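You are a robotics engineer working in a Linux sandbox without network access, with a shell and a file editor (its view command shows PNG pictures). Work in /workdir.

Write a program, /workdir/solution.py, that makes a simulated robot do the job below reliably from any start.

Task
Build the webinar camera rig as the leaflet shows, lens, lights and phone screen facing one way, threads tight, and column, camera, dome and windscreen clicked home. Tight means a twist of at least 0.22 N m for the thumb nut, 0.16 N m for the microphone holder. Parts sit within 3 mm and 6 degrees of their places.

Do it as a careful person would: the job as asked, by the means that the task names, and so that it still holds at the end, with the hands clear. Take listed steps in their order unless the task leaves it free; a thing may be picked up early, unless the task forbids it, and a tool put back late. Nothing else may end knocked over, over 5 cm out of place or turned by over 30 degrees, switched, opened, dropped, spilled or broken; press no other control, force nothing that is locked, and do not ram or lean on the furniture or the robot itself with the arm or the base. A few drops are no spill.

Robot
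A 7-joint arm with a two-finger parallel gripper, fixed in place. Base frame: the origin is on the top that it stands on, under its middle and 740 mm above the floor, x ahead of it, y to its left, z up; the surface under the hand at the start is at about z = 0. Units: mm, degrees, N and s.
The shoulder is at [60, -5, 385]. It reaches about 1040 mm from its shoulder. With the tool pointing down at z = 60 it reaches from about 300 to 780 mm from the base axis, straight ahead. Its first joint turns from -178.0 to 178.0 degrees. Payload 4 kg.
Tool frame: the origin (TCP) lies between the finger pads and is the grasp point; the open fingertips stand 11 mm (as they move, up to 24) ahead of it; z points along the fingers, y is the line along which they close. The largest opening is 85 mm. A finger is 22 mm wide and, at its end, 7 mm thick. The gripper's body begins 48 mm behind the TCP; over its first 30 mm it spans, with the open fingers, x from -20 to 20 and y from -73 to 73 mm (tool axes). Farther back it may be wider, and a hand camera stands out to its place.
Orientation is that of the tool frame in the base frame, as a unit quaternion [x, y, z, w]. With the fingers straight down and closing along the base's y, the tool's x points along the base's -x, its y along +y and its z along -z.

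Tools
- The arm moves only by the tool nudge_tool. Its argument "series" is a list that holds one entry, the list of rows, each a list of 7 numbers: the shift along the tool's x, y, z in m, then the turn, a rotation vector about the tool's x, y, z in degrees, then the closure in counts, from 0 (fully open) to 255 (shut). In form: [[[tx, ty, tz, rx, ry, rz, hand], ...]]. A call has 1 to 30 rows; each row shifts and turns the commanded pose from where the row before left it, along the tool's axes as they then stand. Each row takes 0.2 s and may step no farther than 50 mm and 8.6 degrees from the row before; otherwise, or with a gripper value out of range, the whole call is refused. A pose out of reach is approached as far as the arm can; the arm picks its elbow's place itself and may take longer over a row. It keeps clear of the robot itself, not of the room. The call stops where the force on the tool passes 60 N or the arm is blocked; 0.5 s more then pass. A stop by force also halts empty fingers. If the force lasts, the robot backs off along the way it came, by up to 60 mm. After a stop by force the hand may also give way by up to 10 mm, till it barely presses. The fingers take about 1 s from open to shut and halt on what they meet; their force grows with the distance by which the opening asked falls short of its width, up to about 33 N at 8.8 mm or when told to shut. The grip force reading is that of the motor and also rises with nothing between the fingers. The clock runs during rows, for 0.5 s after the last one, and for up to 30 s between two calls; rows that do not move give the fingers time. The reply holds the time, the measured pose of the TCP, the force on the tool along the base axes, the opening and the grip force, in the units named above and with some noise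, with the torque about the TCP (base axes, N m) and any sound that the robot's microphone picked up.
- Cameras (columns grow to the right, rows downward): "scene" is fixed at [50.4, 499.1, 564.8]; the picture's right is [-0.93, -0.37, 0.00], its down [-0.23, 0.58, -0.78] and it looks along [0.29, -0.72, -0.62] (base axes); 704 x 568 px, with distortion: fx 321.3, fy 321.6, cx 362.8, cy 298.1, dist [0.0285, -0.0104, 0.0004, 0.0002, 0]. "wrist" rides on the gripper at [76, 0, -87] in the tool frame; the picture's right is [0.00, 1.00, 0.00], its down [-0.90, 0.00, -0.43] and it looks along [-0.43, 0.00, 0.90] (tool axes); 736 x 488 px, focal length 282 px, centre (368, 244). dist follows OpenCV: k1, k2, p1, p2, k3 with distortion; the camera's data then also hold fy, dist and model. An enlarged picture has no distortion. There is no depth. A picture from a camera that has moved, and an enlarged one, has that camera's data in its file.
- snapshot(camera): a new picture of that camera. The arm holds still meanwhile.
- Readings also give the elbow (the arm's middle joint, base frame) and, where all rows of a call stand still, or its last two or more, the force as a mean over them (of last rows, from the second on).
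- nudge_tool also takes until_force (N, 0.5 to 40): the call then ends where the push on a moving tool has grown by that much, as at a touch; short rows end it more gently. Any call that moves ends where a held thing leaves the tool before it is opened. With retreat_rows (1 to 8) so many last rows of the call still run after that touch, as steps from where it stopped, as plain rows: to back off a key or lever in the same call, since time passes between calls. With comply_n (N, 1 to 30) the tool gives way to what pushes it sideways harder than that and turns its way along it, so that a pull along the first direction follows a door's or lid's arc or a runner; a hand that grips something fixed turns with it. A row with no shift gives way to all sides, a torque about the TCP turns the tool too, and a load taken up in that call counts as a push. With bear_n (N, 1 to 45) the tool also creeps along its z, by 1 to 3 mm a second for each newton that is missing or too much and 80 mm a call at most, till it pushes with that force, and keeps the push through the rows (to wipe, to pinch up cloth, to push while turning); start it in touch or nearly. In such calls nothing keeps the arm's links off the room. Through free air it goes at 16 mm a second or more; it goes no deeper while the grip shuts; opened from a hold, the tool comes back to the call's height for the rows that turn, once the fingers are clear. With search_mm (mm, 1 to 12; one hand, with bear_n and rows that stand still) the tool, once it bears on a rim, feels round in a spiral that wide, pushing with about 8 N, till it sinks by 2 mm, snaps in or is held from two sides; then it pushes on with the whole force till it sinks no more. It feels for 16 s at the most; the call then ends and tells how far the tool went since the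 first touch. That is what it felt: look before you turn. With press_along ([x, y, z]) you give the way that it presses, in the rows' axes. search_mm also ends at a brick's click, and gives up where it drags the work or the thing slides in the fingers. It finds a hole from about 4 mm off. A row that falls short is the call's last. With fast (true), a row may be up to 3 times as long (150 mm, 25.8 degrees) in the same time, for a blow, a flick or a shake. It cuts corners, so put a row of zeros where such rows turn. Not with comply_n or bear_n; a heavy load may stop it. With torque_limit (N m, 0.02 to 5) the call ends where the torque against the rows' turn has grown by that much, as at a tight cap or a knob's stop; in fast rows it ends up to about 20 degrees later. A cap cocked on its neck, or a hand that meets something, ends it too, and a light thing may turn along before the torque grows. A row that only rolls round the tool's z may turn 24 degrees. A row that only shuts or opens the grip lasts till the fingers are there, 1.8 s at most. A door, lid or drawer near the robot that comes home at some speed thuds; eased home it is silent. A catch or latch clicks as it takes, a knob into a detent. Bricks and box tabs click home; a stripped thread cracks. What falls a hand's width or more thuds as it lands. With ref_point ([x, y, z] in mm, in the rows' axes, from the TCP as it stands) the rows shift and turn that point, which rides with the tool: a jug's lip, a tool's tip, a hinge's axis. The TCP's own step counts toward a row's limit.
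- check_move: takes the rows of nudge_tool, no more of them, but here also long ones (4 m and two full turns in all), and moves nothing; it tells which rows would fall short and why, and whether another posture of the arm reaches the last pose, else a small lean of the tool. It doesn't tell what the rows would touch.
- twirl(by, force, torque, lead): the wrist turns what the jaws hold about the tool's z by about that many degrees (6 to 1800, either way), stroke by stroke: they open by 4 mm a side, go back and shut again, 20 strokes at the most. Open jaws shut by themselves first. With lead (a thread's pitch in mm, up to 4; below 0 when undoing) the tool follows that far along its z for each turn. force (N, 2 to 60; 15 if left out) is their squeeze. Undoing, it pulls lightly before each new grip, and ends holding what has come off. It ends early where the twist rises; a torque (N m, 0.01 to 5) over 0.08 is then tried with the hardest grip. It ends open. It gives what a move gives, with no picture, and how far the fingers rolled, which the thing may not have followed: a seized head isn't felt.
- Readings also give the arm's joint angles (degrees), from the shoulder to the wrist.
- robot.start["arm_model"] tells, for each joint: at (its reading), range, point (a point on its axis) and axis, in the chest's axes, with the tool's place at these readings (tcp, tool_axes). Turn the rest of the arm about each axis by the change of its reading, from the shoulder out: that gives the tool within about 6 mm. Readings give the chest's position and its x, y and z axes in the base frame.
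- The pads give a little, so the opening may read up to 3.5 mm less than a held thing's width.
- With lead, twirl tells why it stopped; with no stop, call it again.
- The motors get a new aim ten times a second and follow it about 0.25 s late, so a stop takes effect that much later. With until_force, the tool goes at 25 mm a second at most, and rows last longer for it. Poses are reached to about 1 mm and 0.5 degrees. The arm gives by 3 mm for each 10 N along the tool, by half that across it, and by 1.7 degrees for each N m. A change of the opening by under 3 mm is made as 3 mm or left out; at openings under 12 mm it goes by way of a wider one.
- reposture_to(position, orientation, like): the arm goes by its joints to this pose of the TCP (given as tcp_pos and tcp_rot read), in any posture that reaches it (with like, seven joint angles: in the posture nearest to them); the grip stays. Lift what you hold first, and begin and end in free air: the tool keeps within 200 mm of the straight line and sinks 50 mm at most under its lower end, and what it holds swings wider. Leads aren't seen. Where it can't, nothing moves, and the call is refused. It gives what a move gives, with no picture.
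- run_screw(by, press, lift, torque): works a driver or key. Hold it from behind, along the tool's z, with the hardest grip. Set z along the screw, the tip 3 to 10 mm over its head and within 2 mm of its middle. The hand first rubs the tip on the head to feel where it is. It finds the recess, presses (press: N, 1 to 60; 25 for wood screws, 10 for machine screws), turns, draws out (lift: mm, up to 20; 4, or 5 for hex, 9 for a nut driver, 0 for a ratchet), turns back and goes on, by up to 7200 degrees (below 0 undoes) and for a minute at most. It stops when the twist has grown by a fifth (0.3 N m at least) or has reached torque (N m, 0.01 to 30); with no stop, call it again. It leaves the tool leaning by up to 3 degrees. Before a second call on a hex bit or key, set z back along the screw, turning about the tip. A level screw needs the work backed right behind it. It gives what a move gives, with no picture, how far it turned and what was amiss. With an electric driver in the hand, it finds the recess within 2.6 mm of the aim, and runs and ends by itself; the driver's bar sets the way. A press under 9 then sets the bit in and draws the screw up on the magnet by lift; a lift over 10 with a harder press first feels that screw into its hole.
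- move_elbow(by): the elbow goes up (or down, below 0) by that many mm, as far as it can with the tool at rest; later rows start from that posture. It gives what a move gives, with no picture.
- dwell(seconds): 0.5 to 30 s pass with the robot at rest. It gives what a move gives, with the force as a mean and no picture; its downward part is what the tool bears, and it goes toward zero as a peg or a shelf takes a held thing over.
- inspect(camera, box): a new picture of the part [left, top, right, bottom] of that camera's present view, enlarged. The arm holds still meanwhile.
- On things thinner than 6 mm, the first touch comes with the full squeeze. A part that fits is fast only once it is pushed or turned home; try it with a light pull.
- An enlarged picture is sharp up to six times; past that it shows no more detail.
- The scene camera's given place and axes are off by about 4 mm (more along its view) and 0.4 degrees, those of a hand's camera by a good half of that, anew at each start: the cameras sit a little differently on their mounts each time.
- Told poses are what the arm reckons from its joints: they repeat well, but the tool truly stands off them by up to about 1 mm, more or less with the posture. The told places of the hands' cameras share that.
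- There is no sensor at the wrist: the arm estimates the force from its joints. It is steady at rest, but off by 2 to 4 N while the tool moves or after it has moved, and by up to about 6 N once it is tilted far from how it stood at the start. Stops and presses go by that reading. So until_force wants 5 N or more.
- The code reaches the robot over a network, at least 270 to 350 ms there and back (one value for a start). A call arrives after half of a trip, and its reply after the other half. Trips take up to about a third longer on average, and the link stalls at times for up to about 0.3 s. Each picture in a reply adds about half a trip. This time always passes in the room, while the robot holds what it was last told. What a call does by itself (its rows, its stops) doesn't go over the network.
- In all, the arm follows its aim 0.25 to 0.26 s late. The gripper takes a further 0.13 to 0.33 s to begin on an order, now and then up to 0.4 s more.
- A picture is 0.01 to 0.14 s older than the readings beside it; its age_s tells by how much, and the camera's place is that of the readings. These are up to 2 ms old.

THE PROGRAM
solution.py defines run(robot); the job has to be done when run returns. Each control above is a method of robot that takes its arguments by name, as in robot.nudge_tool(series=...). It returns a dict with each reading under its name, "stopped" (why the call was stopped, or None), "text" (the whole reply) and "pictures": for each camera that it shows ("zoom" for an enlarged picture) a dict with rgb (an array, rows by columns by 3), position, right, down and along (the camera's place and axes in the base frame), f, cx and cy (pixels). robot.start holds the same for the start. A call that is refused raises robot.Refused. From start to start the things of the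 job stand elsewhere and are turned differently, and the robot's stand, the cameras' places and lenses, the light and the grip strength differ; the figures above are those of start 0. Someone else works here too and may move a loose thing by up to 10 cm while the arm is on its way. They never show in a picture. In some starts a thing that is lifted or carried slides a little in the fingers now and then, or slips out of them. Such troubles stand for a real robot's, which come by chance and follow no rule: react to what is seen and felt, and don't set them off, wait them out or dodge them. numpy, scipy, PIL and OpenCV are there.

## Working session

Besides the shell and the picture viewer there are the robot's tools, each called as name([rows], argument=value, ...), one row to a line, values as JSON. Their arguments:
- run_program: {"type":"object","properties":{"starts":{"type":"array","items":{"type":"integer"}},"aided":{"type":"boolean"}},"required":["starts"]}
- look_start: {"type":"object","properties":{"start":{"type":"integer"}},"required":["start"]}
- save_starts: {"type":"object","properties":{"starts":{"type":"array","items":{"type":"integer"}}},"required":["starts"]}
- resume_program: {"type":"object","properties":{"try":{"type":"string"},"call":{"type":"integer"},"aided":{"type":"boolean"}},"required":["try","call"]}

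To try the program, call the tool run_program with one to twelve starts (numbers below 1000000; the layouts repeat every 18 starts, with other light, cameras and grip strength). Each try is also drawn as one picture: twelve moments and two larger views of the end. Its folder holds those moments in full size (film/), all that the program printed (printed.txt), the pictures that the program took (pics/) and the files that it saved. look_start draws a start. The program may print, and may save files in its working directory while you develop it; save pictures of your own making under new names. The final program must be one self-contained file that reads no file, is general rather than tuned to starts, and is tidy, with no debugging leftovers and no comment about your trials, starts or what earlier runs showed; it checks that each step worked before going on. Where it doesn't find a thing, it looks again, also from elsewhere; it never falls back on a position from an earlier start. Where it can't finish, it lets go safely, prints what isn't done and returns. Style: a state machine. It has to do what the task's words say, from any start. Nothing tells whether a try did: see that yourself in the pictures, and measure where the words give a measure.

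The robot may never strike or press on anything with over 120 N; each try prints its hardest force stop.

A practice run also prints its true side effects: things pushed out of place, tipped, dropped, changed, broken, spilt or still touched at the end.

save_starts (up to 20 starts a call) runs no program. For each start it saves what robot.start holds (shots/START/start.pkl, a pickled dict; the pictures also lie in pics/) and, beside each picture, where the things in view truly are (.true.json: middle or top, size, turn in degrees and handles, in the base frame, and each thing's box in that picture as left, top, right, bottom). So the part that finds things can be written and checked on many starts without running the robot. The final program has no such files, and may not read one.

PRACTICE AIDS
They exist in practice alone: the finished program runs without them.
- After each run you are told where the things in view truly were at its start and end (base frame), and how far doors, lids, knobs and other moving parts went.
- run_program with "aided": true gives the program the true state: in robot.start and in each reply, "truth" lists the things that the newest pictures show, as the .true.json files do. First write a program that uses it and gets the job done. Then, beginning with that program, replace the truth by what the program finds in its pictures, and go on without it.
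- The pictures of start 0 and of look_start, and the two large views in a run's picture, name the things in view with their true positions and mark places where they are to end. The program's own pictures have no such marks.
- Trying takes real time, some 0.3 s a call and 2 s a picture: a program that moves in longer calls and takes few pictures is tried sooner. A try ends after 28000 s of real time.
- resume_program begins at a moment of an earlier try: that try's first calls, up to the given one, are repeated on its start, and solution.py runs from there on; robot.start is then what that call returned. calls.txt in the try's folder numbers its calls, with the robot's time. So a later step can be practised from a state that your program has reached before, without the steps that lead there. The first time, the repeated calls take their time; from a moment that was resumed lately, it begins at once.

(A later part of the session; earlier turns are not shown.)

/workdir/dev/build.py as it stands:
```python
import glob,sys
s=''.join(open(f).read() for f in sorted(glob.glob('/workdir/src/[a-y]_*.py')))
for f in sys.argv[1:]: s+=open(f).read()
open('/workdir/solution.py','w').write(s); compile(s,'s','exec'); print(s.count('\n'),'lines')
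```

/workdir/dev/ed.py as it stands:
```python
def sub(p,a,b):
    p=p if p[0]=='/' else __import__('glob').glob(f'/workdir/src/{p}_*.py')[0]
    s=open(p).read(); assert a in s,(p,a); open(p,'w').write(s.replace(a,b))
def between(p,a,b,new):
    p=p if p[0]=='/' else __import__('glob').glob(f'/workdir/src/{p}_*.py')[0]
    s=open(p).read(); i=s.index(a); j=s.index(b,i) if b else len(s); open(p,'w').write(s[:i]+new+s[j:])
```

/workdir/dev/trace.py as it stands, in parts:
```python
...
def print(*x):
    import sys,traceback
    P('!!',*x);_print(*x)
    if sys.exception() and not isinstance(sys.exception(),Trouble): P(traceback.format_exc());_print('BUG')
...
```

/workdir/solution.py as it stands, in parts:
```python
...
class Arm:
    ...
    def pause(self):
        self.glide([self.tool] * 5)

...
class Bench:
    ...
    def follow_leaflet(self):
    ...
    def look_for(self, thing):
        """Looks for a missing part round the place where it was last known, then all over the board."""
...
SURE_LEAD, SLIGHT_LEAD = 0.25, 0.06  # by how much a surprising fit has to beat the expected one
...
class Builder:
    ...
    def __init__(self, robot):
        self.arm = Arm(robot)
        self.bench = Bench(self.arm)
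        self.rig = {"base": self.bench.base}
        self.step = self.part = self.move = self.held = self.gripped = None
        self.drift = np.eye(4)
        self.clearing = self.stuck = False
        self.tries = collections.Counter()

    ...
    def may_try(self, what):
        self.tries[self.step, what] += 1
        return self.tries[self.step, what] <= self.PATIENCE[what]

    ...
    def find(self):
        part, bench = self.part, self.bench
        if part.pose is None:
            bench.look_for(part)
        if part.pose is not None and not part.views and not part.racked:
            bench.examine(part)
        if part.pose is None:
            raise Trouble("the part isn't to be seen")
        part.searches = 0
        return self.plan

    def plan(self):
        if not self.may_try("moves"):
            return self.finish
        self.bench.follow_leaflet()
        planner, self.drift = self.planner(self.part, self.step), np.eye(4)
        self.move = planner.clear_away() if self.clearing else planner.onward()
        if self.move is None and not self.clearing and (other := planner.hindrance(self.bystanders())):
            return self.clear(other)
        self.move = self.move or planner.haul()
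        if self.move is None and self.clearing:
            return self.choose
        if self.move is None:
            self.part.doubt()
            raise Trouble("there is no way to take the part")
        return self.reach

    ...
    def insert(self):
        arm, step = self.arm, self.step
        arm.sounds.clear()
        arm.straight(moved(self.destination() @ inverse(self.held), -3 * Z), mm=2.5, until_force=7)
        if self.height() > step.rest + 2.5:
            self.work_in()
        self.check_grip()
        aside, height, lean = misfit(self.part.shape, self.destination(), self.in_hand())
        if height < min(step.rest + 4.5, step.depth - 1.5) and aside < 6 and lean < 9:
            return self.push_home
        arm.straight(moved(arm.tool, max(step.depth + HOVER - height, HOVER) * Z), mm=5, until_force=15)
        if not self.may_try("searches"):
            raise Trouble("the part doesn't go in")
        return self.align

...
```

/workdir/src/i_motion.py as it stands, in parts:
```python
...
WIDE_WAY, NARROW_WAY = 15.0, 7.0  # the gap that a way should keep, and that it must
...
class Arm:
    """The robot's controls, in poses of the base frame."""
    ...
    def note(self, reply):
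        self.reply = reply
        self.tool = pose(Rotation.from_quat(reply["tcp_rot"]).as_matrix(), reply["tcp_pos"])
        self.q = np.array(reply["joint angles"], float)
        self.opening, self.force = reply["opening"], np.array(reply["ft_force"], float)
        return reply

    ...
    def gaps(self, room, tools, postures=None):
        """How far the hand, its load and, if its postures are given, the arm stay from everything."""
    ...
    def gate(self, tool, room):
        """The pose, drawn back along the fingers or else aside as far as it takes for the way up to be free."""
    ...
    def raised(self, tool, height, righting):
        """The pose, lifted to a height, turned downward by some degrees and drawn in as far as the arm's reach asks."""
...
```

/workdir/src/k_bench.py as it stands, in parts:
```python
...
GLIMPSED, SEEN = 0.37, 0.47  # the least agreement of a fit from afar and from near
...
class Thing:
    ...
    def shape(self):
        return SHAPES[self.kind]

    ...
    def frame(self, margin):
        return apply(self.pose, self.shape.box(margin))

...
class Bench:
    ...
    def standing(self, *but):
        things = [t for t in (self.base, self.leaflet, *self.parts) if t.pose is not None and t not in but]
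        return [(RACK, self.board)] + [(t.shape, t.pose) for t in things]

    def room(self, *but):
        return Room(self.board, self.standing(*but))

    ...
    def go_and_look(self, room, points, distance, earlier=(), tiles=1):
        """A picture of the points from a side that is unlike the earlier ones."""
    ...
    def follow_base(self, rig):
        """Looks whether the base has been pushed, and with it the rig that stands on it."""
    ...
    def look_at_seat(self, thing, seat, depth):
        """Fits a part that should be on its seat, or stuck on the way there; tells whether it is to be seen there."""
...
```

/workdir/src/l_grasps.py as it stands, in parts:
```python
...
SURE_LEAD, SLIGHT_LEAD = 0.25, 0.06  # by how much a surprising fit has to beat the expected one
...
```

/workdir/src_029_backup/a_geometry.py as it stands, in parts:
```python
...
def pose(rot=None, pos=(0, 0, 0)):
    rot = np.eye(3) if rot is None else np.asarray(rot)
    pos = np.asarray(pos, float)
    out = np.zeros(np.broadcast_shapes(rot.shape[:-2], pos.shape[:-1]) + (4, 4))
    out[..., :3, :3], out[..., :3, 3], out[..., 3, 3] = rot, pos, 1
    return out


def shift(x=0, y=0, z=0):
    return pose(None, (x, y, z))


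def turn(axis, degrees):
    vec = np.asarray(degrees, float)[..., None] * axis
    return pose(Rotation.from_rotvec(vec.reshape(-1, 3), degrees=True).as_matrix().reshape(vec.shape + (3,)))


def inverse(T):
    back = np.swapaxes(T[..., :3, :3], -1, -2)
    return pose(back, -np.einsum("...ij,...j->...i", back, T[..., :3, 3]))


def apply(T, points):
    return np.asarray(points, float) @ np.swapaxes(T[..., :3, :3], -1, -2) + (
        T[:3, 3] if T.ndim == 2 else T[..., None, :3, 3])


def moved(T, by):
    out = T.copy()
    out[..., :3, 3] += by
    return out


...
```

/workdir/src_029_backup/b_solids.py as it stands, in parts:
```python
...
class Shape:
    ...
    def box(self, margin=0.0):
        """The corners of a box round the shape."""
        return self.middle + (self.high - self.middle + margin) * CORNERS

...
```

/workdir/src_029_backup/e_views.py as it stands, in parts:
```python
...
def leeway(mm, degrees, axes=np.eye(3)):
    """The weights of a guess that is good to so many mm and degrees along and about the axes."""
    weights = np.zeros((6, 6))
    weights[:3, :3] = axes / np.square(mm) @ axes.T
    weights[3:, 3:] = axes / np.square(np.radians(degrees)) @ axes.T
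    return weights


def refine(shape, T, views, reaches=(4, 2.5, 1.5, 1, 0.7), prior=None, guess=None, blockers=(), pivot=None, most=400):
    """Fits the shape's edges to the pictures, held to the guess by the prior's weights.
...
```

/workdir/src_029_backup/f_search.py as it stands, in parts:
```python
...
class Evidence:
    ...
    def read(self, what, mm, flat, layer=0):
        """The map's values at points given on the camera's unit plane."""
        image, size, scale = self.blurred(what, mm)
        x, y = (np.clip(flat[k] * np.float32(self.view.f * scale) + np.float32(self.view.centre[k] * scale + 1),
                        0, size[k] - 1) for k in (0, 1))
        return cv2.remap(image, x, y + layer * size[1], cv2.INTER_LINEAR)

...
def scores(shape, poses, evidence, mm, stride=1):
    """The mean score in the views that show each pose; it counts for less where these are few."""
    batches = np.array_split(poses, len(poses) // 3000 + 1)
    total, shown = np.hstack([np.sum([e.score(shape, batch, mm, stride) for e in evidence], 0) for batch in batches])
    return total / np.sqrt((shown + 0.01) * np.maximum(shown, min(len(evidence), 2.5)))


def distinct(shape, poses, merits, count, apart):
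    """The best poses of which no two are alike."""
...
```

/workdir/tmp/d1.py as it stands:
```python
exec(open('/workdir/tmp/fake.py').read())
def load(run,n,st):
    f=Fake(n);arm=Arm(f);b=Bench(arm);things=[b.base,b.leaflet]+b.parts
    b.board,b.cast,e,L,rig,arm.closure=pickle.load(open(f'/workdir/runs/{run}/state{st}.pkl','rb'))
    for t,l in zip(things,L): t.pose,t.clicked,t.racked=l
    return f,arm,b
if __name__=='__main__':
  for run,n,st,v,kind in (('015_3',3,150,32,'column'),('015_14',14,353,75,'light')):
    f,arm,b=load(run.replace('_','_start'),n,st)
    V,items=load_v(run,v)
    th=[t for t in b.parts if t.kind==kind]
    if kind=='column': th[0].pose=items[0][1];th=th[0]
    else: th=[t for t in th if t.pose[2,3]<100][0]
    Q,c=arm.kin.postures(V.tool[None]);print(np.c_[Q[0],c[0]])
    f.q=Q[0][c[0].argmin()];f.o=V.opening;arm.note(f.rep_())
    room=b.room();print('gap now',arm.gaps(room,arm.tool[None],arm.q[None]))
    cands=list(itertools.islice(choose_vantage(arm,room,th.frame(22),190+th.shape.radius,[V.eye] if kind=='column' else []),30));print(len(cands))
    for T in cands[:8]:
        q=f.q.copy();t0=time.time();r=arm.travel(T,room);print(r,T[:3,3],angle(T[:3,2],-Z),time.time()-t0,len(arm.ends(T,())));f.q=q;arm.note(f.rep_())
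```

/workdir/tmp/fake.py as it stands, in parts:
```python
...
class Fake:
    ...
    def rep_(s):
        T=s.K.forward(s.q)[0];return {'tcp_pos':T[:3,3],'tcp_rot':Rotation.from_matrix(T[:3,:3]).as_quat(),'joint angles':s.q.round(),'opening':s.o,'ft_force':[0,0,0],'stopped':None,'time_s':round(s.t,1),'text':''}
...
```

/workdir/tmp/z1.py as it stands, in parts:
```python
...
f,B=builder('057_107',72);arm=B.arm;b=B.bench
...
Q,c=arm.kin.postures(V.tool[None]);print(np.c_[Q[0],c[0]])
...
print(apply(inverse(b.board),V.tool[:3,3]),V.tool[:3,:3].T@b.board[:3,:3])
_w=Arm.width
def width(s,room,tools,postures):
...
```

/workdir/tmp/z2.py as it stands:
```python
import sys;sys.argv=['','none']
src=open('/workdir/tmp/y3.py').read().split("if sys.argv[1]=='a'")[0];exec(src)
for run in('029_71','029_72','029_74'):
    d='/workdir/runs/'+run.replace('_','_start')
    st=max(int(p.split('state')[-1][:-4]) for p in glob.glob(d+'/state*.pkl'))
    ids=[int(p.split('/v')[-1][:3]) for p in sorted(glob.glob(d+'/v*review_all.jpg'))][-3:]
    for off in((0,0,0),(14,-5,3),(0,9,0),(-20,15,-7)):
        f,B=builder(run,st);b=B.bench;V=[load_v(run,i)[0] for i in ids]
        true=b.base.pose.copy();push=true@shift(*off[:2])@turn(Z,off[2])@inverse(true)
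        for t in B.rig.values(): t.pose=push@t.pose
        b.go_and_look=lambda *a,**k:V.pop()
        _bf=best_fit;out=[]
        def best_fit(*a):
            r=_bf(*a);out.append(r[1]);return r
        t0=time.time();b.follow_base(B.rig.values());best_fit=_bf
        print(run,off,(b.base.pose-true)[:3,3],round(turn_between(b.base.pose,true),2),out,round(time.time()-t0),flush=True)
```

```bash
cd /workdir && sed -n '/^def evolve/,/^def [a-z_]*(/p;/^def find_leaflet/,/^def [a-z_]*(/p;/^def scores/,/^def [a-z_]*(/p' src/f_search.py src/j_finding.py; grep -n "COARSE_TO_FINE =\|PLANAR\|ON_THE_FLAT" src/*.py; cat > tmp/z3.py <<'E'
exec(open('/workdir/tmp/z1.py').read().split("_w=Arm.width")[0].replace('print(','(lambda *a:0)('))
q=Q[0][c[0].argmin()];f.q=q.copy();arm.note(f.rep_());tool=arm.tool
for back in(0,40,80,120): print(back,arm.gaps(room,pose(None,np.arange(0,330,15)[:,None]*Z)@tool@shift(z=-back)).round())
g=arm.gate(tool,room);print((inverse(b.board)@g)[:3,3]-(inverse(b.board)@tool)[:3,3])
for way in range(0,360,45): print(way,arm.gaps(room,pose(None,np.linspace(0,70,8)[:,None]*turn(Z,way)[:3,0])@tool).round())
E
OMP_NUM_THREADS=1 timeout 200 python3 tmp/z3.py
```

```text
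def scores(shape, poses, evidence, mm, stride=1):
    """The mean score in the views that show each pose; it counts for less where these are few."""
    batches = np.array_split(poses, len(poses) // 3000 + 1)
    total, shown = np.hstack([np.sum([e.score(shape, batch, mm, stride) for e in evidence], 0) for batch in batches])
    return total / np.sqrt((shown + 0.01) * np.maximum(shown, min(len(evidence), 2.5)))


def distinct(shape, poses, merits, count, apart):
def evolve(shape, poses, rate, schedule, freedom=np.eye(6), brood=40):
    """Improves each pose by random steps; the schedule lists blur and step, in mm. `rate` takes poses and blur."""
    random = np.random.default_rng(0)
    rows = np.arange(len(poses))
    for blur, step in schedule:
        steps = random.normal(size=(len(poses), brood, 6)) * (random.random((len(poses), brood, 6)) < 0.55)
        steps *= step * random.uniform(0.3, 1.2, (len(poses), brood, 1))
        steps[:, 0] = 0
        steps = (steps @ freedom).reshape(-1, 6)
        parents = np.repeat(poses, brood, 0)
        middles = apply(parents, shape.middle[None])[:, 0]
        young = moved(turned_about(parents, middles, steps[:, 3:] * 1.4 / shape.radius), steps[:, :3])
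        merits = rate(young, blur).reshape(-1, brood)
        poses = young.reshape(-1, brood, 4, 4)[rows, merits.argmax(1)]
    return poses, merits.max(1)


def standings(ups, step, round_shape):
def find_leaflet(evidence, middle, extent):
    """The leaflet's pose and its score; it stands within some mm of a pose of its lower edge."""
    shape, offsets = SHAPES["leaflet"], np.arange(-extent, extent + 1, 15)
    places = np.array([middle @ shift(x, y) for x in offsets for y in offsets])
    poses = (places[:, None] @ turn(Z, np.arange(-45, 46, 5)) @ LEAFLET_LEAN).reshape(-1, 4, 4)

    def rate(tried, blur):
        return scores(shape, tried, evidence, blur)

    poses = distinct(shape, poses, scores(shape, poses, evidence, 9, stride=2), 5, 30)
    return best_on_level(shape, poses, rate, FAR_TO_COARSE)


src/j_finding.py:19:COARSE_TO_FINE = [(4, 5), (4, 4), (2.5, 3), (2.5, 3), (2.5, 2), (1.5, 2), (1.5, 1.5), (1.5, 1)]
0 [  7.   1.  -2.  -9. -15. -16. -16. -10.  -3.   3.   9.  12.  12.  20.  20.  20.  20.  20.  20.  20.  20.  20.]
40 [ 14.   9.   3.  -4.  -7. -13. -18. -17. -12.  -3.   7.  18.  20.  20.  20.  20.  20.  20.  20.  20.  20.  20.]
80 [ 19.  14.  11.   3.  -2.  -6. -11. -15.  -7.  -3.   7.  18.  19.  18.  18.  18.  18.  18.  18.  18.  18.  18.]
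120 [ -9.  -9.  -9.  -9.  -9.  -9.  -9.  -9.  -9.  -9.  -9. -10. -10. -10. -10. -10. -10. -10. -10. -10. -10. -10.]
[ 0.95 84.14 85.56]
0 [ 7.  9. 11. 16. 20. 20. 20. 20.]
45 [ 7.  5.  1.  6. 13. 20. 19. 20.]
90 [  7.   1.  -4. -10. -14. -14.  -9.  -3.]
135 [  7.   2.  -3.  -8. -13. -20. -26. -31.]
180 [  7.   5.   4.   3.  -6. -14. -14. -13.]
225 [ 7. 10. 14. 13.  7. 11.  9.  2.]
270 [ 7. 14. 19. 20. 20. 20. 15.  5.]
315 [ 7. 12. 17. 20. 20. 20. 20. 20.]
```

```bash
cd /workdir && sed -n '/^def best_on_level/,/^$/p' src/*.py; grep -n "FAR_TO_COARSE =" src/*.py; cat > tmp/p5.py <<'E'
exec(open('/workdir/dev/ed.py').read())
between('i','    def gate(self, tool, room):','    def raised(self','''    def gate(self, tool, room):
        """The pose, drawn back along the fingers or else aside as far as it takes for the way up to be free."""
        def free(start, step, count, enough):
            gaps = self.gaps(room, pose(None, np.linspace(0, 1, count)[:, None] * step) @ start)
            return gaps.min() > min(gaps[0] - 2, enough)

        if not free(tool, 225 * Z, 16, 12):
            aside = [mm * turn(Z, way)[:3, 0] for mm in (35, 70, 120) for way in range(0, 360, 45)]
            for step in [-mm * tool[:3, 2] for mm in (40, 80, 120)] + aside:
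                if free(tool, step, 8, NARROW_WAY) and free(moved(tool, step), 225 * Z, 16, 12):
                    return moved(tool, step)
        return tool

''')
between('k','    def follow_base(self, rig):','    def look_at_seat(self','''    def follow_base(self, rig):
        """Looks whether the base has been pushed, and with it the rig that stands on it."""
        base, views, others = self.base, [], self.standing(self.base)
        for _ in range(2):
            views.append(self.go_and_look(self.room(), base.frame(25), 420, views, tiles=2))
        evidence, prior = self.evidence(views, base.middle), leeway([3, 3, 0.2], [0.1, 0.1, 2])
        offsets = range(-40, 41, 5)
        poses = np.array([base.pose @ shift(x, y) for x in offsets for y in offsets])
        poses = (poses[:, None] @ turn(Z, np.arange(-12, 13, 2))).reshape(-1, 4, 4)
        starts = distinct(base.shape, poses, scores(base.shape, poses, evidence, 4), 8, 6)
        stayed = refine(base.shape, base.pose, views, (2.5, 1.5, 1, 0.7), prior, blockers=others)
        T, merit = best_fit(base.shape, stayed, starts, views, prior, SURE_LEAD, others)
        if merit > SEEN + 0.1 and np.linalg.norm(apply(T, base.shape.box()) - base.frame(0), axis=1).max() > 3.5:
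            push = T @ inverse(base.pose)
            for thing in rig:
                thing.pose = push @ thing.pose

''')
E
python3 tmp/p5.py; OMP_NUM_THREADS=1 timeout 200 python3 tmp/z1.py 2>&1| tail -12 | cut -c1-200 & OMP_NUM_THREADS=1 timeout 200 python3 tmp/z2.py; wait
```

```text
def best_on_level(shape, poses, rate, schedule):
    """The best pose, and its score, that comes of sliding and turning some poses on the desk."""
    poses, merits = evolve(shape, poses, rate, schedule, np.diag([1, 1, 0, 0, 0, 1.0]))
    return poses[merits.argmax()], merits.max()

src/j_finding.py:18:FAR_TO_COARSE = [(9, 9), (9, 7), (6, 6), (6, 4), (4, 4), (4, 3)]
 [-0.01 -0.7  -0.71]]
accepted 15.0 
 all [ 7. 20. 18. 17. 16. 20. 20. 20. 20. 20. 20. 20. 20. 20. 20. 20. 20. 20. 20. 20. 20. 20. 20. 20. 20. 20.] 
 hand [ 7. 20. 18. 17. 16. 20. 20. 20. 20. 20. 20. 20. 20. 20. 20. 20. 20. 20. 20. 20. 20. 20. 20. 20. 20. 20.]
0 True 0.7292435169219971
accepted 15.0 
 all [ 7. 20. 18. 17. 16. 16. 20. 20. 20. 20. 20. 20. 20. 20. 20. 20. 20. 20. 20. 20. 13.] 
 hand [ 7. 20. 18. 17. 16. 16. 20. 20. 20. 20. 20. 20. 20. 20. 20. 20. 20. 20. 20. 20. 13.]
align 0.29303717613220215
6.933809629065941 [642.98  94.03  58.17]
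20.0 [652.34  55.26  55.17]
20.0 [652.23  44.75  95.17]
029_71 (0, 0, 0) [ 0.  0. -0.] 0.0 [np.float64(0.6300351557387645)] 4
029_71 (14, -5, 3) [-0.12 -1.15  0.71] 0.36 [np.float64(0.666046641146884)] 3
029_71 (0, 9, 0) [-0.01 -9.   -0.01] 0.0 [np.float64(0.5376816209769625)] 4
029_71 (-20, 15, -7) [-0.28 -1.3   0.78] 0.37 [np.float64(0.6227307183366865)] 2
029_72 (0, 0, 0) [0. 0. 0.] 0.0 [np.float64(0.7908918474707554)] 3
029_72 (14, -5, 3) [ 0.23  1.05 -0.39] 0.09 [np.float64(0.693519204015437)] 3
029_72 (0, 9, 0) [ 0.2   1.03 -0.33] 0.05 [np.float64(0.7803220986605666)] 3
029_72 (-20, 15, -7) [-0.7   1.7   0.09] 0.04 [np.float64(0.6340252779845762)] 3
029_74 (0, 0, 0) [0. 0. 0.] 0.0 [np.float64(0.7983575490547188)] 3
029_74 (14, -5, 3) [ 0.13  0.09 -0.12] 0.05 [np.float64(0.7267015627463577)] 3
029_74 (0, 9, 0) [ 0.12  0.08 -0.14] 0.03 [np.float64(0.7691219572825208)] 3
029_74 (-20, 15, -7) [ 20.01 -14.99  -0.02] 7.0 [np.float64(0.2824117145674757)] 3
```

```bash
cd /workdir && cat > tmp/p6.py <<'E'
exec(open('/workdir/dev/ed.py').read())
sub('k','best_fit(base.shape, stayed, starts, views, prior, SURE_LEAD, others)','best_fit(base.shape, stayed, starts, views, prior, SLIGHT_LEAD, others)')
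sub('n','self.clearing = self.stuck = False','self.clearing = self.stuck = self.shaken = False')
sub('n','''        part, bench = self.part, self.bench
        if part.pose is None:
            bench.look_for(part)
''','''        part, bench = self.part, self.bench
        if self.shaken:
            self.shaken = False
            bench.follow_base(self.rig.values())
        if part.pose is None:
            bench.look_for(part)
''')
sub('n','''        if not self.may_try("searches"):
''','''        if not self.may_try("searches"):
            self.shaken = True
''')
sub('n','''            return self.finish
        if self.held is not None:
            arm.pause()
''','''            return self.finish
        if arm.wary and self.step:
            self.shaken = True
            self.bench.follow_leaflet()
        if self.held is not None:
            arm.pause()
''')
E
python3 tmp/p6.py; python3 dev/build.py; awk 'length>120' solution.py | head; python3 -m pyflakes solution.py 2>&1 | head; (OMP_NUM_THREADS=1 timeout 170 python3 tmp/y3.py 029_71 2>&1 | cut -c1-150 > tmp/o0 & OMP_NUM_THREADS=1 timeout 170 python3 tmp/y3.py 029_76 2>&1 | cut -c1-150 > tmp/o1; wait); cat tmp/o0 tmp/o1
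```

```text
2976 lines
python3.13: No module named pyflakes
029_71 29 microphone holder ['final 1.0 3s', 106, 107] 
029_71 72 column ['haul 9.8 5s', 104, 104, 'final 2.6 0s', 107, 107] 
029_71 145 crossbar ['final 10.4 1s', 106, 106] 
029_71 168 washer ['final 6.7 2s', 107, 107] 
029_71 197 thumb nut ['final 2.8 7s', 106, 106] 
029_71 246 camera ['final 1.0 0s', 107, 107] 
029_71 281 dome ['final 15.8 60s', 106, 45] 
029_71 320 left light ['final 4.2 1s', 106, 21] 
029_71 350 right light ['rest 5.9 16s', 107, 64, 'final 9.3 2s', 107, 26] 
029_71 408 left diffuser ['final 3.8 1s', 107, 107] 
029_71 433 right diffuser ['final 4.2 0s', 107, 107] 
029_71 457 cradle ['final 5.5 1s', 107, 106] 
029_76 29 microphone holder ['final 1.3 3s', 177, 177] 
029_76 73 column ['final 8.7 1s', 136, 121] 
029_76 114 crossbar ['final 9.5 1s', 155, 169] 
029_76 138 washer ['final 6.9 3s', 177, 176] 
029_76 161 thumb nut ['final 3.1 8s', 169, 174] 
029_76 205 camera ['final 3.1 1s', 128, 176] 
029_76 239 dome ['final 8.8 8s', 177, 157] 
029_76 273 left light ['final 1.6 0s', 155, 177] 
029_76 305 right light ['rest 3.6 2s', 96, 131, 'final 3.3 0s', 177, 88] 
029_76 378 left diffuser ['final 4.1 1s', 156, 176] 
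029_76 407 right diffuser ['final 6.1 0s', 135, 176] 
029_76 436 cradle ['rest 2.3 2s', 117, 177, 'final 3.5 1s', 177, 160] 
029_76 484 microphone ['final 2.1 5s', 162, 177] 
029_76 511 phone ['final 14.7 1s', 144, 177] 
029_76 533 windscreen ['final 2.2 3s', 164, 177] 
```

run_program(starts=[125,75,77,78,79,80])

```text
start 125: the program ran to its end; ended at 1451 s after 625 calls; force stops 0; side effects: none; picture: runs/058_start125/film.png
truly, at the start (base frame, mm): crossbar middle [340.0, 457.0, 29.0], turned 180.0 degrees; thick washer middle [530.0, 460.0, 19.0], turned 180.0 degrees; video light middle [132.0, 307.0, 20.0], turned 151.0 degrees; diffuser middle [130.0, 465.0, 41.0], turned 180.0 degrees; video light middle [-70.0, 417.0, 20.0], turned -49.0 degrees; diffuser middle [20.0, 465.0, 41.0], turned 180.0 degrees; pencil microphone middle [642.0, 136.0, 11.0], turned 0.0 degrees; phone cradle middle [130.0, 260.0, 25.0], turned 180.0 degrees; pink phone middle [20.0, 260.0, 75.0], turned 180.0 degrees; square column middle [727.0, 502.0, 21.0], turned 0.0 degrees; thumb nut middle [600.0, 506.0, 17.0], turned -49.0 degrees; small camera middle [546.0, 318.0, 36.0], turned 2.0 degrees; signal dome middle [563.0, 217.0, 17.0], turned 144.0 degrees; microphone holder middle [609.0, 359.0, 28.0], turned 4.0 degrees; foam windscreen middle [650.0, 290.0, 29.0], turned -83.0 degrees; rig base middle [340.0, 300.0, 26.0], turned 180.0 degrees
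truly, at the end (base frame, mm): crossbar middle [342.0, 285.0, 149.0], turned 177.0 degrees; video light middle [455.0, 249.0, 178.0], turned 177.0 degrees; diffuser middle [454.0, 253.0, 197.0], turned -3.0 degrees; video light middle [226.0, 261.0, 178.0], turned 177.0 degrees; diffuser middle [226.0, 266.0, 197.0], turned 177.0 degrees; pencil microphone middle [426.0, 340.0, 84.0], turned -40.0 degrees; phone cradle middle [260.0, 341.0, 32.0], turned -180.0 degrees; pink phone middle [259.0, 341.0, 91.0], turned -179.0 degrees; square column middle [340.0, 255.0, 90.0], turned 0.0 degrees; thumb nut middle [340.0, 255.0, 164.0], turned -134.0 degrees; small camera middle [344.0, 321.0, 169.0], turned 177.0 degrees; signal dome middle [343.0, 313.0, 202.0], turned 171.0 degrees; microphone holder middle [425.0, 340.0, 44.0], turned 37.0 degrees; foam windscreen middle [426.0, 340.0, 123.0], turned -100.0 degrees; rig base middle [340.0, 300.0, 26.0], turned 180.0 degrees; rig parts board middle [340.0, 345.0, 15.0], turned 180.0 degrees
The rig is built.

start 75: the program ran to its end; ended at 1541 s after 620 calls; force stops 0; side effects: none; picture: runs/058_start75/film.png
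truly, at the start (base frame, mm): crossbar middle [290.0, 457.0, 29.0], turned 180.0 degrees; thick washer middle [480.0, 460.0, 19.0], turned 180.0 degrees; video light middle [106.0, 413.0, 20.0], turned 104.0 degrees; diffuser middle [80.0, 465.0, 41.0], turned 180.0 degrees; video light middle [-109.0, 486.0, 20.0], turned -95.0 degrees; diffuser middle [-30.0, 465.0, 41.0], turned 180.0 degrees; pencil microphone middle [480.0, 324.0, 52.0], turned -69.0 degrees; phone cradle middle [81.0, 308.0, 25.0], turned -42.0 degrees; pink phone middle [-30.0, 260.0, 75.0], turned 180.0 degrees; square column middle [565.0, 481.0, 22.0], turned 124.0 degrees; thumb nut middle [672.0, 252.0, 17.0], turned 136.0 degrees; small camera middle [570.0, 192.0, 36.0], turned 163.0 degrees; signal dome middle [472.0, 192.0, 17.0], turned -114.0 degrees; microphone holder middle [624.0, 521.0, 25.0], turned -86.0 degrees; foam windscreen middle [539.0, 423.0, 29.0], turned 85.0 degrees; rig base middle [290.0, 300.0, 26.0], turned 180.0 degrees
truly, at the end (base frame, mm): crossbar middle [290.0, 285.0, 149.0], turned -179.0 degrees; video light middle [405.0, 255.0, 178.0], turned -178.0 degrees; diffuser middle [405.0, 260.0, 197.0], turned 2.0 degrees; video light middle [175.0, 254.0, 178.0], turned -179.0 degrees; diffuser middle [174.0, 259.0, 197.0], turned -179.0 degrees; pencil microphone middle [376.0, 340.0, 84.0], turned -135.0 degrees; phone cradle middle [210.0, 341.0, 32.0], turned 0.0 degrees; pink phone middle [210.0, 341.0, 91.0], turned -180.0 degrees; square column middle [290.0, 255.0, 90.0], turned 1.0 degrees; thumb nut middle [290.0, 255.0, 164.0], turned -58.0 degrees; small camera middle [289.0, 320.0, 169.0], turned -179.0 degrees; signal dome middle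 [289.0, 313.0, 202.0], turned 118.0 degrees; microphone holder middle [375.0, 340.0, 44.0], turned 175.0 degrees; foam windscreen middle [376.0, 340.0, 123.0], turned 48.0 degrees; rig base middle [290.0, 300.0, 26.0], turned 180.0 degrees; rig leaflet middle [365.0, 24.0, 133.0], turned 177.0 degrees
left light: the arm fell short on its way (None)
right light: the part has left the fingers
right light: the part has slipped out
The rig is built.

start 77: the program ran to its end; ended at 1495 s after 688 calls; force stops 0; side effects: none; picture: runs/058_start77/film.png
truly, at the start (base frame, mm): crossbar middle [340.0, 457.0, 29.0], turned -180.0 degrees; thick washer middle [530.0, 460.0, 19.0], turned -180.0 degrees; video light middle [231.0, 221.0, 36.0], turned 5.0 degrees; diffuser middle [130.0, 465.0, 41.0], turned -180.0 degrees; video light middle [81.0, 334.0, 20.0], turned -126.0 degrees; diffuser middle [20.0, 465.0, 41.0], turned -180.0 degrees; pencil microphone middle [681.0, 414.0, 52.0], turned -118.0 degrees; phone cradle middle [69.0, 545.0, 12.0], turned 8.0 degrees; pink phone middle [20.0, 260.0, 75.0], turned -180.0 degrees; square column middle [525.0, 300.0, 23.0], turned 39.0 degrees; thumb nut middle [509.0, 197.0, 17.0], turned -69.0 degrees; small camera middle [592.0, 229.0, 36.0], turned -153.0 degrees; signal dome middle [648.0, 299.0, 17.0], turned 167.0 degrees; microphone holder middle [712.0, 227.0, 28.0], turned -101.0 degrees; foam windscreen middle [692.0, 469.0, 29.0], turned 173.0 degrees; rig leaflet middle [360.0, 14.0, 133.0], turned 172.0 degrees
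truly, at the end (base frame, mm): crossbar middle [340.0, 285.0, 149.0], turned 180.0 degrees; video light middle [455.0, 254.0, 178.0], turned 179.0 degrees; diffuser middle [455.0, 259.0, 197.0], turned -1.0 degrees; video light middle [225.0, 256.0, 178.0], turned -179.0 degrees; diffuser middle [226.0, 261.0, 197.0], turned -179.0 degrees; pencil microphone middle [425.0, 340.0, 84.0], turned 120.0 degrees; phone cradle middle [260.0, 341.0, 32.0], turned 180.0 degrees; pink phone middle [260.0, 341.0, 91.0], turned 179.0 degrees; square column middle [340.0, 255.0, 90.0], turned 90.0 degrees; thumb nut middle [340.0, 255.0, 164.0], turned 135.0 degrees; small camera middle [341.0, 320.0, 169.0], turned 180.0 degrees; signal dome middle [340.0, 313.0, 202.0], turned 141.0 degrees; microphone holder middle [425.0, 340.0, 44.0], turned -11.0 degrees; foam windscreen middle [425.0, 340.0, 123.0], turned 42.0 degrees; rig leaflet middle [360.0, 14.0, 133.0], turned 172.0 degrees; rig base middle [340.0, 300.0, 26.0], turned 180.0 degrees
column: the arm fell short on its way (None)
column: the arm fell short on its way (None)
column: the part has left the fingers
column: the part has slipped out
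The rig is built.

start 78: the program ran to its end; ended at 1500 s after 617 calls; force stops 0; side effects: none; picture: runs/058_start78/film.png
truly, at the start (base frame, mm): crossbar middle [390.0, 457.0, 29.0], turned 180.0 degrees; thick washer middle [580.0, 460.0, 19.0], turned 180.0 degrees; video light middle [219.0, 386.0, 29.0], turned -105.0 degrees; diffuser middle [180.0, 465.0, 41.0], turned 180.0 degrees; video light middle [107.0, 394.0, 27.0], turned 96.0 degrees; diffuser middle [70.0, 465.0, 41.0], turned 180.0 degrees; pencil microphone middle [523.0, 139.0, 25.0], turned 125.0 degrees; phone cradle middle [-32.0, 362.0, 23.0], turned 12.0 degrees; pink phone middle [70.0, 260.0, 75.0], turned 180.0 degrees; square column middle [666.0, 500.0, 21.0], turned 102.0 degrees; thumb nut middle [811.0, 439.0, 10.0], turned -55.0 degrees; small camera middle [658.0, 206.0, 36.0], turned 121.0 degrees; signal dome middle [578.0, 324.0, 17.0], turned -119.0 degrees; microphone holder middle [700.0, 333.0, 28.0], turned -32.0 degrees; foam windscreen middle [757.0, 254.0, 29.0], turned 38.0 degrees; rig base middle [390.0, 300.0, 26.0], turned 180.0 degrees
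truly, at the end (base frame, mm): crossbar middle [390.0, 285.0, 149.0], turned -180.0 degrees; thick washer middle [390.0, 256.0, 153.0], turned -150.0 degrees; video light middle [505.0, 256.0, 178.0], turned -179.0 degrees; diffuser middle [506.0, 261.0, 197.0], turned 1.0 degrees; video light middle [275.0, 255.0, 178.0], turned -179.0 degrees; diffuser middle [275.0, 259.0, 197.0], turned -179.0 degrees; pencil microphone middle [475.0, 341.0, 84.0], turned 136.0 degrees; phone cradle middle [310.0, 341.0, 32.0], turned 0.0 degrees; pink phone middle [310.0, 341.0, 91.0], turned -180.0 degrees; square column middle [390.0, 255.0, 90.0], turned 91.0 degrees; thumb nut middle [390.0, 255.0, 164.0], turned 43.0 degrees; small camera middle [390.0, 321.0, 169.0], turned -180.0 degrees; signal dome middle [390.0, 313.0, 202.0], turned 110.0 degrees; microphone holder middle [475.0, 340.0, 44.0], turned -22.0 degrees; foam windscreen middle [475.0, 341.0, 123.0], turned -139.0 degrees; rig base middle [390.0, 300.0, 26.0], turned -180.0 degrees
column: no clear way with the part
windscreen: the part has moved
windscreen: the part isn't to be seen
The rig is built.

start 79: the program ran to its end; ended at 1417 s after 606 calls; force stops 0; side effects: none; picture: runs/058_start79/film.png
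truly, at the start (base frame, mm): crossbar middle [578.0, -139.0, 29.0], turned 45.0 degrees; thick washer middle [445.0, -276.0, 19.0], turned 45.0 degrees; video light middle [806.0, 221.0, 19.0], turned -134.0 degrees; diffuser middle [732.0, 4.0, 41.0], turned 45.0 degrees; video light middle [753.0, 116.0, 33.0], turned -45.0 degrees; diffuser middle [810.0, 81.0, 41.0], turned 45.0 degrees; pencil microphone middle [242.0, -242.0, 52.0], turned 43.0 degrees; phone cradle middle [588.0, 124.0, 25.0], turned 61.0 degrees; pink phone middle [665.0, 226.0, 75.0], turned 45.0 degrees; square column middle [352.0, -149.0, 23.0], turned 130.0 degrees; thumb nut middle [260.0, -339.0, 17.0], turned -179.0 degrees; small camera middle [198.0, -142.0, 36.0], turned -15.0 degrees; signal dome middle [331.0, -405.0, 17.0], turned 49.0 degrees; microphone holder middle [268.0, -88.0, 28.0], turned -162.0 degrees; foam windscreen middle [386.0, -252.0, 29.0], turned 147.0 degrees; rig parts board middle [499.0, -60.0, 15.0], turned 45.0 degrees
truly, at the end (base frame, mm): crossbar middle [457.0, -17.0, 149.0], turned 46.0 degrees; thick washer middle [435.0, 4.0, 153.0], turned -151.0 degrees; video light middle [515.0, 87.0, 178.0], turned 47.0 degrees; diffuser middle [360.0, -84.0, 197.0], turned -134.0 degrees; video light middle [356.0, -80.0, 178.0], turned 46.0 degrees; diffuser middle [519.0, 84.0, 197.0], turned -133.0 degrees; pencil microphone middle [435.0, -117.0, 84.0], turned -54.0 degrees; phone cradle middle [552.0, 1.0, 32.0], turned 45.0 degrees; pink phone middle [552.0, 1.0, 91.0], turned 45.0 degrees; square column middle [435.0, 4.0, 90.0], turned -45.0 degrees; thumb nut middle [435.0, 4.0, 164.0], turned 147.0 degrees; small camera middle [483.0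, -42.0, 169.0], turned 46.0 degrees; signal dome middle [477.0, -36.0, 202.0], turned -90.0 degrees; microphone holder middle [435.0, -117.0, 44.0], turned 131.0 degrees; foam windscreen middle [435.0, -117.0, 123.0], turned 155.0 degrees; rig parts board middle [499.0, -60.0, 15.0], turned 45.0 degrees
left light: the part has left the fingers
left light: the part has slipped out
The rig is built.

start 80: the program ran to its end; ended at 1575 s after 634 calls; force stops 0; side effects: none; picture: runs/058_start80/film.png
truly, at the start (base frame, mm): crossbar middle [507.0, 310.0, 29.0], turned 90.0 degrees; thick washer middle [510.0, 120.0, 19.0], turned 90.0 degrees; video light middle [573.0, 519.0, 18.0], turned 72.0 degrees; diffuser middle [515.0, 520.0, 41.0], turned 90.0 degrees; video light middle [360.0, 619.0, 20.0], turned 103.0 degrees; diffuser middle [515.0, 630.0, 41.0], turned 90.0 degrees; pencil microphone middle [237.0, 248.0, 52.0], turned 151.0 degrees; phone cradle middle [420.0, 730.0, 23.0], turned 29.0 degrees; pink phone middle [310.0, 630.0, 75.0], turned 90.0 degrees; square column middle [479.0, -5.0, 24.0], turned -29.0 degrees; thumb nut middle [339.0, 21.0, 17.0], turned -23.0 degrees; small camera middle [224.0, 25.0, 28.0], turned 108.0 degrees; signal dome middle [405.0, -54.0, 17.0], turned -132.0 degrees; microphone holder middle [349.0, 97.0, 28.0], turned 136.0 degrees; foam windscreen middle [572.0, -71.0, 25.0], turned -84.0 degrees
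truly, at the end (base frame, mm): crossbar middle [336.0, 311.0, 149.0], turned 90.0 degrees; thick washer middle [305.0, 310.0, 153.0], turned 151.0 degrees; video light middle [307.0, 196.0, 178.0], turned 90.0 degrees; diffuser middle [312.0, 195.0, 197.0], turned 90.0 degrees; video light middle [305.0, 426.0, 178.0], turned 90.0 degrees; diffuser middle [310.0, 426.0, 197.0], turned -90.0 degrees; pencil microphone middle [390.0, 225.0, 84.0], turned -44.0 degrees; phone cradle middle [390.0, 390.0, 32.0], turned -90.0 degrees; pink phone middle [389.0, 390.0, 91.0], turned 90.0 degrees; square column middle [305.0, 310.0, 90.0], turned 0.0 degrees; thumb nut middle [305.0, 310.0, 164.0], turned 1.0 degrees; small camera middle [371.0, 311.0, 169.0], turned 91.0 degrees; signal dome middle [364.0, 311.0, 202.0], turned -59.0 degrees; microphone holder middle [390.0, 225.0, 44.0], turned 93.0 degrees; foam windscreen middle [390.0, 225.0, 123.0], turned 27.0 degrees
The rig is built.
```

```bash
cd /workdir; ls runs | tail -12; wc -l solution.py; cp solution.py solution_058_final.py; md5sum solution.py
```

```text
057_start102
057_start103
057_start104
057_start105
057_start106
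057_start107
058_start125
058_start75
058_start77
058_start78
058_start79
058_start80
2976 solution.py
866b31fd0bb1679bf23d55e1c6e6ea28  solution.py
```

```bash
cd /workdir; ls runs/058_start125; cat runs/058_start125/printed.txt | head -50; wc -l runs/058_start125/calls.txt; cat src/m_steps.py | head -220
```

```text
calls.txt
film
film.png
pics
printed.txt
solution.py
The rig is built.
625 runs/058_start125/calls.txt
# ------------------------------------------------------ the leaflet's steps

class Step:
    """A part goes on another at a place in that one's frame, the last `depth` mm of its way down in contact.

    When it is in, but not yet clicked, screwed or let go, it stands `rest` mm over its place.
    `click` is the push in N that clicks it home, `twist` the torque in N m that makes it tight.
    """

    def __init__(self, name, kind, on, place, depth, rest=0, click=0, twist=None):
        self.name, self.kind, self.on, self.place = name, kind, on, shift(*place)
        self.depth, self.rest, self.click, self.twist = depth, rest, click, twist


STEPS = [
    Step("microphone holder", "holder", "base", (-85, -40, 16), 11, 4, twist=0.16),
    Step("column", "column", "base", (0, 45, 8), 28, 2, click=32),
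    Step("crossbar", "crossbar", "column", (0, 0, 124), 31),
    Step("washer", "washer", "column", (0, 0, 134), 21, 7),
    Step("thumb nut", "nut", "column", (0, 0, 139), 16, 6.5, twist=0.22),
    Step("camera", "camera", "crossbar", (0, -58, 1), 9, 2, click=32),
    Step("dome", "dome", "camera", (0, 0, 49), 7, 1.5, click=32),
    Step("left light", "light", "crossbar", (-115, 0, 1), 17),
    Step("right light", "light", "crossbar", (115, 0, 1), 17),
    Step("left diffuser", "diffuser", "left light", (0, -4.8, 23), 50),
    Step("right diffuser", "diffuser", "right light", (0, -4.8, 23), 50),
    Step("cradle", "cradle", "base", (80, -40, 7), 9),
    Step("microphone", "microphone", "microphone holder", (0, 0, 16), 24),
    Step("phone", "phone", "cradle", (0, 0, 9), 25),
    Step("windscreen", "windscreen", "microphone", (0, 0, 62), 26, 2, click=16),
]
THREAD_PITCH = 1.25
PLAIN_PUSH = 9
```

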